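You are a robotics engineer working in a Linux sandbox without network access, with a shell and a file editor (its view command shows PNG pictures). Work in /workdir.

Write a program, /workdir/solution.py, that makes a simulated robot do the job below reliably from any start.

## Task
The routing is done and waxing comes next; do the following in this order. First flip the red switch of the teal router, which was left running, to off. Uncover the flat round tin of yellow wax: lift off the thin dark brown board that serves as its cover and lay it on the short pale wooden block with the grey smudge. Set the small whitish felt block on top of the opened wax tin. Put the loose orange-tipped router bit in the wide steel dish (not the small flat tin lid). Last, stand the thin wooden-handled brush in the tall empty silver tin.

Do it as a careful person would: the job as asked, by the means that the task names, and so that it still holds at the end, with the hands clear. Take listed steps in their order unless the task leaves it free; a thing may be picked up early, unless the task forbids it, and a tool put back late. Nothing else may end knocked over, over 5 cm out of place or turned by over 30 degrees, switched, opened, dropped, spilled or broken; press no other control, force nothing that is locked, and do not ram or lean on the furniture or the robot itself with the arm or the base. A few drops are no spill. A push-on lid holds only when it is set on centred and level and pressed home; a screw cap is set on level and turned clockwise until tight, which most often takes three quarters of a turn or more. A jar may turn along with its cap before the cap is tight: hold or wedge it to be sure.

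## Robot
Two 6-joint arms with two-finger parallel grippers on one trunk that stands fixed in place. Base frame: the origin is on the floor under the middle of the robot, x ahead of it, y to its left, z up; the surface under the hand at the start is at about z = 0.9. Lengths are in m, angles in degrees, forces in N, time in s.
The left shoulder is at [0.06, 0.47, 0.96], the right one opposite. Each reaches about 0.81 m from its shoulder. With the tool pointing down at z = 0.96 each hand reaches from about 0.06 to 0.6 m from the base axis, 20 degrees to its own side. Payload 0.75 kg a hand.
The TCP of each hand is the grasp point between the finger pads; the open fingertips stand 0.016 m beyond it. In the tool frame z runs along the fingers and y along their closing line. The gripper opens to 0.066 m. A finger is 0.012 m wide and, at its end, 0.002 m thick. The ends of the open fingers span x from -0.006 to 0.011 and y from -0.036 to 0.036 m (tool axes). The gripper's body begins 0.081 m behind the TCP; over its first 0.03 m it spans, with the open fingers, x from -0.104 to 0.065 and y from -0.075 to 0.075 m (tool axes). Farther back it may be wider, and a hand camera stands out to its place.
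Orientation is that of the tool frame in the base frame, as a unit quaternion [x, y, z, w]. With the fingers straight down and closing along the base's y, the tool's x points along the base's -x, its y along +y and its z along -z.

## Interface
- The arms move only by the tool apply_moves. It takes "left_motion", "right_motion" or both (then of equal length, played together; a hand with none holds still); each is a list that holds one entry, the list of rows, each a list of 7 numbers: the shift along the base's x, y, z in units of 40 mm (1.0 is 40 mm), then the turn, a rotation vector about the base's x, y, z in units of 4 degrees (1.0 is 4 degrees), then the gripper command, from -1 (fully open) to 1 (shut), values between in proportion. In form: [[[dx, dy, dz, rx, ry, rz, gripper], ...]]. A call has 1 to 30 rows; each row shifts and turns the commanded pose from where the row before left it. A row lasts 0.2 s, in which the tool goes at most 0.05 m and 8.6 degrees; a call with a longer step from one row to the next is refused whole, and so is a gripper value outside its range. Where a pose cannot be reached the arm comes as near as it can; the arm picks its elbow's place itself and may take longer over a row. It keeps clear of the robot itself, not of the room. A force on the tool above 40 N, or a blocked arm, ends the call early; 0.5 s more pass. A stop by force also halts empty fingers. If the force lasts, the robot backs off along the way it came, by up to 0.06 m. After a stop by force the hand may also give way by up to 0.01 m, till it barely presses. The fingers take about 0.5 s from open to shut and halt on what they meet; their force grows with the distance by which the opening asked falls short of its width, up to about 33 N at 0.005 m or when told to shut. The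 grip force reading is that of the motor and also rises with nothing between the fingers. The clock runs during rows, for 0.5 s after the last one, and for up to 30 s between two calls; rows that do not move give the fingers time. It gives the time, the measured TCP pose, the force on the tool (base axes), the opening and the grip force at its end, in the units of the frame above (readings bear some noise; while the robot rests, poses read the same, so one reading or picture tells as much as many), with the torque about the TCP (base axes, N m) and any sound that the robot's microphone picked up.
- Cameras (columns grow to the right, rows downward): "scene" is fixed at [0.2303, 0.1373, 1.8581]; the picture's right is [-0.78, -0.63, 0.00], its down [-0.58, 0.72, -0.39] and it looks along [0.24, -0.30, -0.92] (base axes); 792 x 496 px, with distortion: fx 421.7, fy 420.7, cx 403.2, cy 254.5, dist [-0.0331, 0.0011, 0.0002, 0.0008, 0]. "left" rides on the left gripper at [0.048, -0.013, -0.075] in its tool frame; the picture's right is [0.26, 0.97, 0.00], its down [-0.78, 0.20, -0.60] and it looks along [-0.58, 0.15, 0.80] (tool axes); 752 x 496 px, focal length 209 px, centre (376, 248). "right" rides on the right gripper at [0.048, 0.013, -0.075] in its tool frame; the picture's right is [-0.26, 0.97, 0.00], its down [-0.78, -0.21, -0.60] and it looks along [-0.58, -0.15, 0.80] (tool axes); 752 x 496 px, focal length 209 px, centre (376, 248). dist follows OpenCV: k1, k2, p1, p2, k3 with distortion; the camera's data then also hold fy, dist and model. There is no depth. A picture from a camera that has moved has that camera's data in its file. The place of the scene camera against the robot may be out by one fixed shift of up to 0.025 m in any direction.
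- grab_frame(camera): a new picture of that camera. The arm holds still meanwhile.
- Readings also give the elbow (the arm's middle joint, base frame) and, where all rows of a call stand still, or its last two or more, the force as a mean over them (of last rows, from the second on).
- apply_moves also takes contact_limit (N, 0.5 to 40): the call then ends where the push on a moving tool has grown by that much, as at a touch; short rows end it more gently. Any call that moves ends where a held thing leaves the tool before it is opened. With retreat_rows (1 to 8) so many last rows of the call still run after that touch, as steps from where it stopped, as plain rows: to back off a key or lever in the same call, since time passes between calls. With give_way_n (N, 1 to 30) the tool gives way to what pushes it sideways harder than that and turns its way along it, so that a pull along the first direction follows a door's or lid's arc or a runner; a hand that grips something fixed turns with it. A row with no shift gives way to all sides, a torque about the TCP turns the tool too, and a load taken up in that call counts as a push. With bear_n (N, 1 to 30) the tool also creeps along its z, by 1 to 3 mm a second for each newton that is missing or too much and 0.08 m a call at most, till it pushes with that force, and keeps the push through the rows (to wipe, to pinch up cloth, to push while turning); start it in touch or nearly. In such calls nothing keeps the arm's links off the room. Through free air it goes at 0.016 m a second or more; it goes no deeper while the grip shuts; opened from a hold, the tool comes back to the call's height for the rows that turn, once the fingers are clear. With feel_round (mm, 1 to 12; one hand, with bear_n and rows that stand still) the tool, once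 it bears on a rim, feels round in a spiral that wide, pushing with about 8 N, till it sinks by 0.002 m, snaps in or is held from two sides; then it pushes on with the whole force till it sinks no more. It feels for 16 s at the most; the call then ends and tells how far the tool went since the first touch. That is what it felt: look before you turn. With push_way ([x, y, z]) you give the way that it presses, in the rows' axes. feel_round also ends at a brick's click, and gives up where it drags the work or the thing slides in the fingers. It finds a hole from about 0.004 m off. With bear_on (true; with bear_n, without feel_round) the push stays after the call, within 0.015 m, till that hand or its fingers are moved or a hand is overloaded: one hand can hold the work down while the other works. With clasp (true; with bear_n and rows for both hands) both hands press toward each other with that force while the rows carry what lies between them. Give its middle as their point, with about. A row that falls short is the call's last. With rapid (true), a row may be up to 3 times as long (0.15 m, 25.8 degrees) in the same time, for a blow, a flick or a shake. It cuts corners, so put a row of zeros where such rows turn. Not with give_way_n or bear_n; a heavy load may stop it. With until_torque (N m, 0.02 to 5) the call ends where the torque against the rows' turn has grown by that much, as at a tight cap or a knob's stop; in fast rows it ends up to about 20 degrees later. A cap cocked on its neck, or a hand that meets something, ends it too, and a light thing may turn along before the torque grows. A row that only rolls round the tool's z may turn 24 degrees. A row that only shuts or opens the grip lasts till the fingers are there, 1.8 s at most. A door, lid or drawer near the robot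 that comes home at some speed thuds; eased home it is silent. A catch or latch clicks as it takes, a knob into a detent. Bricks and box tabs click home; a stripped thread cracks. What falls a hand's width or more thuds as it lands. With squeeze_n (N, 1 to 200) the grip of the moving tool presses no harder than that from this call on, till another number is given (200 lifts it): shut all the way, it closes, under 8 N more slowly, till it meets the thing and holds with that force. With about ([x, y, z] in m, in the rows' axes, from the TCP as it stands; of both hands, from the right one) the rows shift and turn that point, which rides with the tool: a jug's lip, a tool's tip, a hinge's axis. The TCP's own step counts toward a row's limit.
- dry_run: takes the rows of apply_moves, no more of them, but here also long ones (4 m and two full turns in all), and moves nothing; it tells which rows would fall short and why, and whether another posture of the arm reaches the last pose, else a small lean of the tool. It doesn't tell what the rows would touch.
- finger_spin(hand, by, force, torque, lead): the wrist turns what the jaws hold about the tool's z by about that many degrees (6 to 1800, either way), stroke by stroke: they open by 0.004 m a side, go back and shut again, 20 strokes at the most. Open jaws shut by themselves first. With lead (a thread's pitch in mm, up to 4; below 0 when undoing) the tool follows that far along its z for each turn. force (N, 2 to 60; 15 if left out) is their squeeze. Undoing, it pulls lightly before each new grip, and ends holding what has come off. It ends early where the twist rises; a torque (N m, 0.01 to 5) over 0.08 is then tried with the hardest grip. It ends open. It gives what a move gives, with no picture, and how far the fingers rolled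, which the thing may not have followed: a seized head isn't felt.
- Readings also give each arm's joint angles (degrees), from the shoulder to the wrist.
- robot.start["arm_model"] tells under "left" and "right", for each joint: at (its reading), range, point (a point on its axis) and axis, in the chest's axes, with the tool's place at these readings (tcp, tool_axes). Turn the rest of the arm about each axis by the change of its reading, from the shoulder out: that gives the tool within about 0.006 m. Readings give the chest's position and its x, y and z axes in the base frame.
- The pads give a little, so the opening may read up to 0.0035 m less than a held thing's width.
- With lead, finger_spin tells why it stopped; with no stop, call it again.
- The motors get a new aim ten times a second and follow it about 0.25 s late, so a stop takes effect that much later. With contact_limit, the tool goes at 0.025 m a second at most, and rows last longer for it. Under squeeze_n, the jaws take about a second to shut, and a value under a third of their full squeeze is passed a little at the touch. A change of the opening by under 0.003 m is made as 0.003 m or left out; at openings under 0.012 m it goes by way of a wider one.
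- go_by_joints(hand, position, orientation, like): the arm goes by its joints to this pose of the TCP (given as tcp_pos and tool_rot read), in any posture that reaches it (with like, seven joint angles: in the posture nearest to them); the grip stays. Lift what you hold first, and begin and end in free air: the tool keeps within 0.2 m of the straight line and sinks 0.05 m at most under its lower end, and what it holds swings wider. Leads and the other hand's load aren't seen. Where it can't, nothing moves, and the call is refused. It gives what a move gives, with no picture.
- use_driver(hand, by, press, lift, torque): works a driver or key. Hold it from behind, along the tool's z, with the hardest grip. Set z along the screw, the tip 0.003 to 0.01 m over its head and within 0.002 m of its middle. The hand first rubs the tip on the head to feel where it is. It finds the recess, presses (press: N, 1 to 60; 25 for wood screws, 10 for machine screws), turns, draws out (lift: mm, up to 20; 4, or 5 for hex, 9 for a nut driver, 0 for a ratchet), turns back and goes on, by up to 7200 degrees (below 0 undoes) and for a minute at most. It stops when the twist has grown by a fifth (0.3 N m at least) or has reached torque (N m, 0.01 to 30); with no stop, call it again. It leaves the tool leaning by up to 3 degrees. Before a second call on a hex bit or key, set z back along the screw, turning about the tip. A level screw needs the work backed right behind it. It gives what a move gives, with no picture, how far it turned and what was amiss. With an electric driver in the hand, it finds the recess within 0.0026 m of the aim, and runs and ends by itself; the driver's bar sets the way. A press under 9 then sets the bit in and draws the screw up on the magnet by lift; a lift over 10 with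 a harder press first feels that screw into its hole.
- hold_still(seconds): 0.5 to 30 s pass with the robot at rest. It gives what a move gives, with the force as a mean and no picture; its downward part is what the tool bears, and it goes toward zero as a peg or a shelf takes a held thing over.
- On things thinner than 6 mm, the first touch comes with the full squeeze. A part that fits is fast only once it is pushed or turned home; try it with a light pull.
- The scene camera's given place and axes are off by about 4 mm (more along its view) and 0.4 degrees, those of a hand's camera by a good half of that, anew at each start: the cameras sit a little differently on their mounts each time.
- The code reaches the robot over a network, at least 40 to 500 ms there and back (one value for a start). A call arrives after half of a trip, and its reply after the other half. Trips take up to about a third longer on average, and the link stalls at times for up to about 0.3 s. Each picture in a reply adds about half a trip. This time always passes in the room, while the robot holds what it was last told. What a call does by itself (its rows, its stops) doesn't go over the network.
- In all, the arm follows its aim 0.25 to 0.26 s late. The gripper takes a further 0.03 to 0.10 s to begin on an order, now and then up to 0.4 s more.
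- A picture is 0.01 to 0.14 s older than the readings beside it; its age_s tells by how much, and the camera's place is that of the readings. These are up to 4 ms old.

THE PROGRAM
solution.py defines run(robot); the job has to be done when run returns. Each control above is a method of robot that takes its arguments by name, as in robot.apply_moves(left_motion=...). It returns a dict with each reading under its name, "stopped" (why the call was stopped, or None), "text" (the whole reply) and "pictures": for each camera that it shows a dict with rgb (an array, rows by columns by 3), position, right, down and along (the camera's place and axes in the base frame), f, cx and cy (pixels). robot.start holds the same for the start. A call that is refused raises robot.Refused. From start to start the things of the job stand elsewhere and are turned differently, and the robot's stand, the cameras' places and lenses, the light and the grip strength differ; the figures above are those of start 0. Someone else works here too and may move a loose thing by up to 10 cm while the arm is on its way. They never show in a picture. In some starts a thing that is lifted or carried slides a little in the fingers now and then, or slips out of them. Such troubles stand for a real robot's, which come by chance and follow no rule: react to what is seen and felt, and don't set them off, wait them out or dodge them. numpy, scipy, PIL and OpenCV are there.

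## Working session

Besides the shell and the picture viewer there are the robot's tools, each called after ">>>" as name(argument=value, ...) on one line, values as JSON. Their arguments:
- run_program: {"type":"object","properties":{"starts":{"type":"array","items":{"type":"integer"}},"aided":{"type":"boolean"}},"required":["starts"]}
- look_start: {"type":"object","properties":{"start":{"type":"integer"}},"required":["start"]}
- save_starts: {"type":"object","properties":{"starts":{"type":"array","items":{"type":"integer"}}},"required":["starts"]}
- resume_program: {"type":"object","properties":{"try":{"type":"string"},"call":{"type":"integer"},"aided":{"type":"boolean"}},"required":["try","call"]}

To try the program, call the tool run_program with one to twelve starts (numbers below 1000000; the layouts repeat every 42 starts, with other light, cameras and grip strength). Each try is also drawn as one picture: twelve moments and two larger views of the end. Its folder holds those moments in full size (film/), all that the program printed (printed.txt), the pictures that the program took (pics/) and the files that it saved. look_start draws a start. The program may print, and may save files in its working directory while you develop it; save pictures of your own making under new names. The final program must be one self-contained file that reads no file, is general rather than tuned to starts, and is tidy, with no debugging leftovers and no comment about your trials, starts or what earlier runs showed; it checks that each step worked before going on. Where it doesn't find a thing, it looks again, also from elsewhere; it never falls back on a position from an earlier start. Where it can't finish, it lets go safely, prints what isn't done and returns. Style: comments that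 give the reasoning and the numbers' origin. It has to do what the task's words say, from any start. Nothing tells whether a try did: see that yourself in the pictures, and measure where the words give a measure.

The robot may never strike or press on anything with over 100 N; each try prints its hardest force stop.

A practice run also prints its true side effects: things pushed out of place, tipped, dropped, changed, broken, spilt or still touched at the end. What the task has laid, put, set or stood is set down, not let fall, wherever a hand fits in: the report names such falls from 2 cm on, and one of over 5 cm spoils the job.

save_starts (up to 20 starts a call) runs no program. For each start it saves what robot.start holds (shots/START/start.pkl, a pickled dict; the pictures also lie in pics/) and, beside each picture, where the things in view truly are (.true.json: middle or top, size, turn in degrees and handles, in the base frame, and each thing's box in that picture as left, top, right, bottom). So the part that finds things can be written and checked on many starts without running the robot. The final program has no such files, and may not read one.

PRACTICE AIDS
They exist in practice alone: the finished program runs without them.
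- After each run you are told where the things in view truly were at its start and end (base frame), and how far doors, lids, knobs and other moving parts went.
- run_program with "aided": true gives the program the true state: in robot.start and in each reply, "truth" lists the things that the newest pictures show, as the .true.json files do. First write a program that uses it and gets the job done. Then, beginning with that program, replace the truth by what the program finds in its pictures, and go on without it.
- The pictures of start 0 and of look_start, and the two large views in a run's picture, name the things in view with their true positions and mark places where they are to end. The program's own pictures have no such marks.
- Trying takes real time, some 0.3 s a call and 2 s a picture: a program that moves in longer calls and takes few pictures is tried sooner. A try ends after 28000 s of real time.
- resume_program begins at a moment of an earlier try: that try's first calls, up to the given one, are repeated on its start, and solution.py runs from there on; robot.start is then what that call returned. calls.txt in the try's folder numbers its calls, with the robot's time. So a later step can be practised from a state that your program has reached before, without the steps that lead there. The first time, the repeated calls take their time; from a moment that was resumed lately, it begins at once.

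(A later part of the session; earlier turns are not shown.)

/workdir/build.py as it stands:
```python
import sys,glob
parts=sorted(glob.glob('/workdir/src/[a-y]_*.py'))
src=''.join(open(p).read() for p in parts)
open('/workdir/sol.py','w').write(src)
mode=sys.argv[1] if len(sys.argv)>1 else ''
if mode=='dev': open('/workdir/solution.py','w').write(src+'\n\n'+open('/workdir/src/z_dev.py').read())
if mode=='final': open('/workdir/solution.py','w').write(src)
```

```bash
cd /workdir && cat src/g_job.py
```

```text
# ---------------------------------------------------------------- the job

OTHER = {'left': 'right', 'right': 'left'}
# Spots on the bench at which the hands look to survey it; the first of each side covers its half.
SURVEY = {side: shift([0.5, 0.42, 0.62, 0.6, 0.4], -sign * np.array([0.2, 0, 0.3, 0.1, 0.35]), BENCH)[:, :3, 3]
          for side, sign in SIDES.items()}
ATTEMPTS = 8
# A grasp that costs more than this has only millimetres to spare. The felt, which slides well, is then drawn out first.
CORNERED = 7


class Job:
    def __init__(self, robot):
        self.robot = robot
        self.belief = Belief(robot.start)
        self.planner = Planner(self.belief)
        self.arms = Arms(robot, self.belief, self.planner)
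        self.view = None
        self.drags = 0
        self.alarms = Counter()         # how often each destination has seemed to move
        self.fallen = set()             # things that have slipped out of the fingers

    # ---- looking

    def look(self, camera, *wanted, everywhere=False):
        """Take a picture and learn from it; whether it shows the first of the wanted things."""
        picture = self.robot.grab_frame(camera=camera)['pictures'][camera]
        self.view, seen = self.belief.observe(camera, picture, wanted, everywhere)
        return bool(wanted) and wanted[0] in seen

    def go(self, side, joints):
        self.arms.park(OTHER[side])
        self.arms.travel(side, joints)

    def look_at(self, side, point, *wanted, everywhere=False):
        joints = self.planner.viewpoint(side, point)
        if joints is None or self.belief.load(side):
            return False
        self.arms.set_jaws(side, WIDEST)
        self.go(side, joints)
        return self.look(side, *wanted, everywhere=everywhere)

    def overview(self, *wanted, everywhere=False):
        self.arms.park()
        seen = self.look('scene', *wanted, everywhere=everywhere)
        self.belief.map_bench(self.view)
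        return seen

    def survey(self):
        """Find the things from above, and tie each arm to them by a look of its own."""
        self.overview(*SHAPES)
        self.find('router')
        for side in SIDES:
            self.look_at(side, SURVEY[side][0], *SHAPES)
        self.overview(*SHAPES)
        for name in SHAPES:         # all of them have to be steered round from the start
            self.find(name)
        return True

    def find(self, name):
        """Make sure that a thing's place is known: look round where it was, then all over the bench."""
        belief = self.belief
        if belief.knows(name):
            return
        if name in belief.poses:
            point = belief.where(name)[:3, 3]
            for side in sorted(SIDES, key=lambda side: length(point - shoulder(side))):
                if self.look_at(side, point, name):
                    return
        if self.overview(name, everywhere=True):
            return
        for spots in zip(*SURVEY.values()):
            for side, point in zip(SIDES, spots):
                if self.look_at(side, point, name, everywhere=True):
                    return
        belief.refuted.clear()      # one of the places that were ruled out may have been right after all
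        raise Trouble('the %s is nowhere to be seen' % name)

    def close_in(self, name, station, plan):
        """Go to just short of a station and look, planning anew till the plan holds from close by."""
        if station is NOWHERE:      # it may have been seen wrongly, so it is looked at anew
            self.belief.missing.add(name)
            self.find(name)
        for _ in range(5):
            if station is NOWHERE:
                raise Trouble('no hand can get at the %s' % name)
            side = station.side
            self.go(side, self.planner.joints(side, station.tool @ shift(z=-STAND_OFF)))
            self.arms.set_jaws(side, WIDEST)
            if not self.look(side, name):
                self.belief.refute(name)
                raise Trouble('the %s is not where it was' % name)
            before, station = station, plan(station)
            if station.side == side and apart(station.tool, before.tool) < 0.015:
                return station
        raise Trouble('the %s does not keep still' % name)

    def home_in(self, name, station):
        """Come to 30 mm from a station and look once more; the station's tool pose as it then is."""
        pose = self.belief.where(name)
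        self.arms.reach(station.side, station.tool @ shift(z=-0.03), STEADY, within=0.003, tries=2)
        if not self.look(station.side, name) or apart(self.belief.where(name), pose) > 0.012:
            raise Trouble('the %s has moved' % name)
        return self.belief.where(name) @ inv(pose) @ station.tool

    def back_off(self, side):
        """Draw the empty hand back along its fingers, as far as the arm allows, and open it."""
        tools = self.belief.where(side) @ shift(z=-STAND_OFF * np.array([1, 0.7, 0.4]))
        for tool in tools[np.isfinite(strain(self.planner.joints(side, tools)))][:1]:
            self.arms.reach(side, tool, STEADY, tries=1)
        self.arms.set_jaws(side, WIDEST)

    # ---- the switch

    def switch_is_off(self):
        """By the last picture: whether red shows where the paddle's end is when it is right down."""
        self.view.blockers = [body for body in self.view.blockers if body[0] != 'router']
        end = PADDLE_OFF.spots[0][PADDLE_OFF.spots[0][:, 0] < -0.053]
        return (self.view.share_of('red', place(self.belief.where('router'), end)) or 0) > 0.6

    def switch_off(self):
        belief, arms = self.belief, self.arms
        self.find('router')
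        station = self.close_in('router', self.planner.flip(), self.planner.flip)
        if self.switch_is_off():
            return True
        side = station.side
        arms.set_jaws(side, 0)
        tool = self.home_in('router', station)
        if arms.reach(side, tool) > 0.007:
            raise Trouble('the fingertips did not get over the switch')
        arms.clicked = False
        arms.reach(side, shift(*station.leg) @ tool, tries=1)
        # A stiff switch presses the router down on its springs, by up to 14 mm, before it goes over.
        arms.press_till_click(side, tool[2, 3] + station.leg[2] - 0.012)
        belief.shapes['router'][-1] = PADDLE_OFF
        self.back_off(side)
        return self.look(side, 'router') and self.switch_is_off()

    # ---- taking and leaving things

    def slide_out(self, name):
        """Slide a cornered thing into the open; False if there is no way to."""
        def plan(like=None):
            return self.planner.drag(name, like)

        station = plan()
        if station is NOWHERE:
            return False
        self.drags += 1
        station = self.close_in(name, station, plan)
        self.arms.set_jaws(station.side, 0)
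        tool = self.home_in(name, station)
        if self.arms.reach(station.side, tool) > 0.007:
            raise Trouble('the fingertips did not get on to the %s' % name)
        # The arm gives about 1 mm for each newton, so this presses with 7 N. It lets up again at the end.
        way = np.outer([0, 0.25, 0.5, 0.75, 1, 1], station.leg) - np.outer([1, 1, 1, 1, 1, 0], 0.007 * UP)
        self.belief.handled.add(name)
        self.arms.follow(station.side, self.planner.joints(station.side, shift(*way.T) @ tool), GENTLE)
        self.belief.put(name, shift(*station.leg) @ self.belief.where(name), RESTING_SPREAD)
        self.back_off(station.side)
        if not self.look(station.side, name):
            self.belief.missing.add(name)
        return True

    def take(self, name):
        """Grip a thing and lift it; False if it had to be slid out of a corner first."""
        belief, arms, planner = self.belief, self.arms, self.planner

        def plan(like=None):
            return planner.choose(name, lambda targets, into: planner.pick(name, targets, into, like))

        station = plan()
        awkward = station.cost > CORNERED + 4 * self.drags or belief.where(name)[2, 2] < 0.9
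        if (station is NOWHERE or name == 'felt' and awkward) and self.slide_out(name):
            return False
        station = self.close_in(name, station, plan)
        side = station.side
        arms.set_jaws(side, GAPE[name])
        tool = self.home_in(name, station)
        if arms.reach(side, tool) > 0.007:
            raise Trouble('the fingers did not get round the %s' % name)
        belief.handled.add(name)
        arms.set_jaws(side, 0)
        excess = belief.opening[side] - WIDTH[name]
        if not -0.007 < excess < 0.01:      # it reads up to 3.5 mm too small, and a thing held askew is wider
            belief.refute(name)
            raise Trouble('the fingers missed the %s' % name)
        hand, pose = belief.where(side), belief.where(name)
        if name == 'bit':       # round, so any spin will do: the one that has its y along the closing line
            pose = pose @ turn('z', np.arctan2(-pose[:3, 0] @ hand[:3, 1], pose[:3, 1] @ hand[:3, 1]))
        grip = inv(hand) @ pose
        spread = HELD_SPREAD + np.abs(step_between(grip, squared(grip))) / 2
        belief.put(name, hand @ (grip if excess > 0.0025 else squared(grip)), spread, side)
        for corner, pace in zip(station.leg, (GENTLE, STEADY)):
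            arms.reach(side, shift(*corner) @ tool, pace, tries=1)
        return True

    def watch(self, side, name, into):
        """Look at a load and where it is to go, from the hand or else from above; False if that is seen to be gone."""
        belief = self.belief
        # After three alarms it is the hand's own shadow that deceives, and the looks with the hand away are trusted.
        if into == 'bench' or self.alarms[into] >= 3:
            self.look(side, name)
            return True
        before = belief.where(into)[:3, 3]
        if not self.look(side, into, name):
            self.look('scene', into)
        self.alarms[into] += into in belief.missing or length(belief.where(into)[:3, 3] - before) > 0.015
        return into not in belief.missing

    def lower(self, name, station):
        """Bring a load to 12 mm over its place and look a last time; if that has gone, lift it again."""
        arms, side, alarms = self.arms, station.side, self.alarms[station.into]
        near, far = (shift(*corner) @ station.tool for corner in station.leg)
        arms.reach(side, far, within=0.004, tries=2)
        if arms.reach(side, near, within=0.003, tries=2) < 0.015:
            self.watch(side, name, station.into)
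            if self.alarms[station.into] == alarms:
                return True
        arms.reach(side, far, STEADY, tries=1)
        return False

    def leave(self, name, choose):
        """Carry a held thing to where it is to go, following that if it is moved, and set it down."""
        belief, arms, planner = self.belief, self.arms, self.planner
        side = belief.holder[name]

        def plan(like=None):
            if belief.opening[side] < 0.003:
                raise Trouble('the %s has slipped out' % name)
            grip = belief.poses[name]
            station = choose(name, lambda targets, into: planner.leave(side, name, grip, targets, into, like))
            if station is NOWHERE:
                raise Trouble('the %s cannot be set down as it is held' % name)
            return station

        self.look(side, name)
        station = plan()
        if station.into != 'bench':
            self.go(side, planner.peek(station, name))
            if not self.watch(side, name, station.into):
                raise Trouble('the %s is not where it was' % station.into)
            station = plan(station)
        for _ in range(5):
            self.go(side, planner.joints(side, shift(*station.leg[1]) @ station.tool))
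            if not self.watch(side, name, station.into):
                raise Trouble('the %s has been moved' % station.into)
            before, station = station, plan(station)
            if apart(station.tool, before.tool) < 0.015 and self.lower(name, station):
                break
        else:
            raise Trouble('the %s cannot be brought down on the %s' % (name, station.into))
        # Aiming 2 mm too low sets the thing down for certain, with a few newtons.
        arms.reach(side, shift(z=-0.002) @ station.tool, within=0.006, tries=2)
        belief.put(name, belief.where(name), LOOSE_SPREAD)
        if station.into == 'tall tin':
            belief.shapes['tall tin'] = FILLED_TIN
        arms.set_jaws(side, GAPE[name])
        self.back_off(side)
        if not self.look(side, name):
            belief.missing.add(name)

    def in_place(self, name):
        """Whether a thing was seen, since it was let go, resting well inside its destination."""
        belief = self.belief
        if not belief.knows(name) or name in belief.holder or name not in belief.handled:
            return False
        pose, destination = belief.where(name), belief.where(DESTINATION[name])
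        x, y, z = (inv(destination) @ pose)[:3, 3]
        if name == 'board':
            return abs(x) < 0.065 and abs(y) < 0.02 and abs(z - 0.016) < 0.006
        if name == 'felt':
            return np.hypot(x, y) < 0.022 and abs(z - 0.025) < 0.008
        if name == 'bit':       # its head is on the dish's floor
            return length((pose @ shift(z=0.02) - destination)[:2, 3]) < 0.064
        foot = (pose @ shift(-0.086) - destination)[:3, 3]
        return pose[2, 0] > 0.7 and length(foot[:2]) < 0.034 and foot[2] < -0.02

    def transfer(self, name):
        belief = self.belief
        self.overview(name, *SHAPES)
        self.find(name)
        if self.in_place(name) and name not in self.fallen:
            return True
        self.fallen.discard(name)       # even if it fell into place, it gets one try at being set down properly
        self.find(DESTINATION[name])
        if name in belief.holder or self.take(name):
            self.leave(name, self.planner.choose)
        return self.in_place(name)

    # ---- keeping at it

    def recover(self):
        """After trouble, free each hand that holds nothing, so that the step can begin anew."""
        belief, arms = self.belief, self.arms
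        for side in SIDES:
            name = belief.load(side)
            if name and belief.opening[side] > 0.003:
                continue
            if name:        # it has slipped out, and lies somewhere below
                belief.put(name, shift(*belief.where(name)[:2, 3]) @ RESTS[name][-1][0], RESTING_SPREAD)
                belief.missing.add(name)
                self.fallen.add(name)
            elif belief.opening[side] > 0.003 and arms.jaws[side] == 1:       # shut on something, where it lies
                arms.set_jaws(side, min(WIDEST, belief.opening[side] + 0.025))
            if self.planner.gaps(side, belief.true_joints(side), belief.opening[side]).min() < ROOM:
                self.back_off(side)
            arms.set_jaws(side, WIDEST)

    def persist(self, step, *details):
        """Do a step again and again till it tells that it has worked; whether it did."""
        troubled = False
        for attempt in range(ATTEMPTS):
            self.planner.whim = 0.5 * attempt
            try:
                if troubled:
                    self.recover()
                troubled = False
                if step(*details):
                    return True
            except (Trouble, self.robot.Refused) as trouble:
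                print('Trouble:', trouble)
                troubled = True
        return False

    def clear_away(self):
        """Set down on the bench whatever is still held, and take the hands away."""
        def on_the_bench(name, plan):
            return plan(self.planner.stopovers(name, goals(name, self.belief.where(DESTINATION[name]))), 'bench')

        self.recover()
        for name in filter(None, map(self.belief.load, SIDES)):
            self.leave(name, on_the_bench)
        self.arms.park()
        return True


def run(robot):
    job = Job(robot)
    steps = [('find the things', job.survey), ('switch the router off', job.switch_off)]
    steps += [('move the %s to the %s' % pair, job.transfer, pair[0]) for pair in DESTINATION.items()]
    # Later steps may have disturbed earlier ones, so each thing is looked at once more with the hands away.
    steps += [('check the %s' % name, job.transfer, name) for name in DESTINATION]
    while steps and job.persist(*steps[0][1:]):
        steps.pop(0)
    job.persist(job.clear_away)
    print('Not done: ' + ', '.join(step[0] for step in steps) if steps else 'All done.')
```

```bash
cd /workdir && python3 build.py final && wc -l solution.py && grep -nE "_INJECT|pickle|open\(|truth|dbg|debug|start [0-9]|TODO" solution.py; sed -n 1,140p solution.py; cp solution.py final_v1.py
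```

```text
1794 solution.py
"""Switch the router off, open the wax tin, and put felt, router bit and brush in their places.

Every thing is a rigid shape model. One Kalman filter (Belief) fits the models' edges to the
pictures, and so learns where the things are, how the cameras sit and how far the joints'
readings are off. The Planner tries many grasps, set-downs and ways against these models and
takes the one with the most room. Each step ends with a look, and is done again if it failed.
Lengths are in metres, angles in radians, poses are 4 x 4 matrices (or stacks of them).
"""
import copy
import itertools
from collections import Counter, namedtuple

import cv2
import numpy as np
from scipy import ndimage
from scipy.spatial import ConvexHull
from scipy.spatial.transform import Rotation

BENCH = 0.9             # height of the bench top, from the robot's description
DEG = np.pi / 180
inv = np.linalg.inv


# ---------------------------------------------------------------- poses

def shift(x=0.0, y=0.0, z=0.0):
    offset = np.stack(np.broadcast_arrays(x, y, z), -1)
    pose = np.tile(np.eye(4), offset.shape[:-1] + (1, 1))
    pose[..., :3, 3] = offset
    return pose


def turn(axis, angle):
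    i, j = {'x': (1, 2), 'y': (2, 0), 'z': (0, 1)}[axis]
    pose = np.tile(np.eye(4), np.shape(angle) + (1, 1))
    pose[..., i, i] = pose[..., j, j] = np.cos(angle)
    pose[..., j, i], pose[..., i, j] = np.sin(angle), -np.sin(angle)
    return pose


def pose_of(position, axes):
    pose = shift(*np.moveaxis(position, -1, 0))
    pose[..., :3, :3] = axes
    return pose


def bend(pose, step):
    """The pose shifted and turned about its own origin by a step (shift, rotation vector), or by each of many."""
    return pose_of(pose[:3, 3] + step[..., :3], Rotation.from_rotvec(step[..., 3:]).as_matrix() @ pose[:3, :3])


def step_between(a, b):
    """The step, in base axes, that bends pose a into pose b."""
    turned = Rotation.from_matrix(b[..., :3, :3] @ np.swapaxes(a[..., :3, :3], -1, -2))
    return np.concatenate([(b - a)[..., :3, 3], turned.as_rotvec()], -1)


def apart(a, b):
    """How far two poses differ, counting a turn by what it does to a point 0.05 m out."""
    return length((b - a)[..., :3, 3]) + 0.05 * np.sqrt(((b - a)[..., :3, :3] ** 2).sum((-1, -2)) / 2)


def rotate(pose, vectors):
    return vectors @ np.swapaxes(pose[..., :3, :3], -1, -2)


def place(pose, points):
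    return rotate(pose, points) + pose[..., None, :3, 3]


def dot(a, b):
    return np.einsum('...i,...i', a, b)


def length(vectors):
    return np.sqrt(dot(vectors, vectors))


def unit(vectors):
    return vectors / (length(vectors)[..., None] + 1e-12)


def combinations(*choices):
    """Every combination of the choices, as one flat array per choice."""
    return [grid.ravel() for grid in np.meshgrid(*choices, indexing='ij')]


# ---------------------------------------------------------------- arm kinematics

# Link lengths and the crank of the upper arm, worked out from robot.start["arm_model"].
UPPER_ARM, FOREARM, HAND, CRANK = 0.30585, 0.3, 0.1998, 11.227 * DEG
SIDES = {'left': -1, 'right': 1}        # the left arm's rolling joints count the other way
# The joints' ranges, less room for the readings' error. The wrist also stays short of in line, where
# a small step of the tool asks for a large one of the joints. And the elbow stays well bent: friction
# reads as up to 22 N over the sine of its bend, which stops the arm (40 N) in free air at 44 degrees.
LOWEST = np.array([-120, -95, 47, -160, 14, -166]) * DEG
HIGHEST = np.array([120, 64, 165, 160, 118, 166]) * DEG


def shoulder(side):
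    return np.array([0.06, -0.47 * SIDES[side], 0.96])


def links(side, joints):
    """Poses of the upper arm, the forearm and the tool."""
    s, q = SIDES[side], np.moveaxis(joints, -1, 0)
    upper = shift(*shoulder(side)) @ turn('z', s * q[0]) @ turn('y', q[1] + CRANK)
    fore = upper @ shift(z=UPPER_ARM) @ turn('y', q[2] - CRANK)
    wrist = fore @ shift(z=FOREARM) @ turn('z', s * q[3]) @ turn('y', q[4]) @ turn('z', s * q[5])
    return upper, fore, wrist @ shift(z=HAND)


def tool_at(side, joints):
    return links(side, joints)[2]


def joints_for(side, tool):
    """Joints (elbow up, wrist bent forward) for a tool pose; too far comes out as a straight elbow."""
    s = SIDES[side]
    wrist = tool[..., :3, 3] - HAND * tool[..., :3, 2] - shoulder(side)
    reach = np.clip(length(wrist), 0.05, UPPER_ARM + FOREARM - 1e-6)
    azimuth = np.arctan2(wrist[..., 1], wrist[..., 0])
    polar = np.arctan2(length(wrist[..., :2]), wrist[..., 2])
    upper = polar - np.arccos((UPPER_ARM ** 2 + reach ** 2 - FOREARM ** 2) / (2 * UPPER_ARM * reach))
    fore = polar + np.arccos((FOREARM ** 2 + reach ** 2 - UPPER_ARM ** 2) / (2 * FOREARM * reach))
    m = turn('y', -fore) @ turn('z', -azimuth) @ tool
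    return np.stack([s * azimuth, upper - CRANK, fore - upper + CRANK,
                     s * np.arctan2(m[..., 1, 2], m[..., 0, 2]), np.arccos(np.clip(m[..., 2, 2], -1, 1)),
                     s * np.arctan2(m[..., 2, 1], -m[..., 2, 0])], -1)


def pointing(azimuth, tilt, roll=0.0):
    """Tool axes with the fingers leaning by tilt from straight down towards the azimuth."""
    return turn('z', azimuth) @ turn('y', np.pi - tilt) @ turn('z', roll)


# ---------------------------------------------------------------- shapes

class Solid:
    """A convex body, with sample points on its edges and faces.
```

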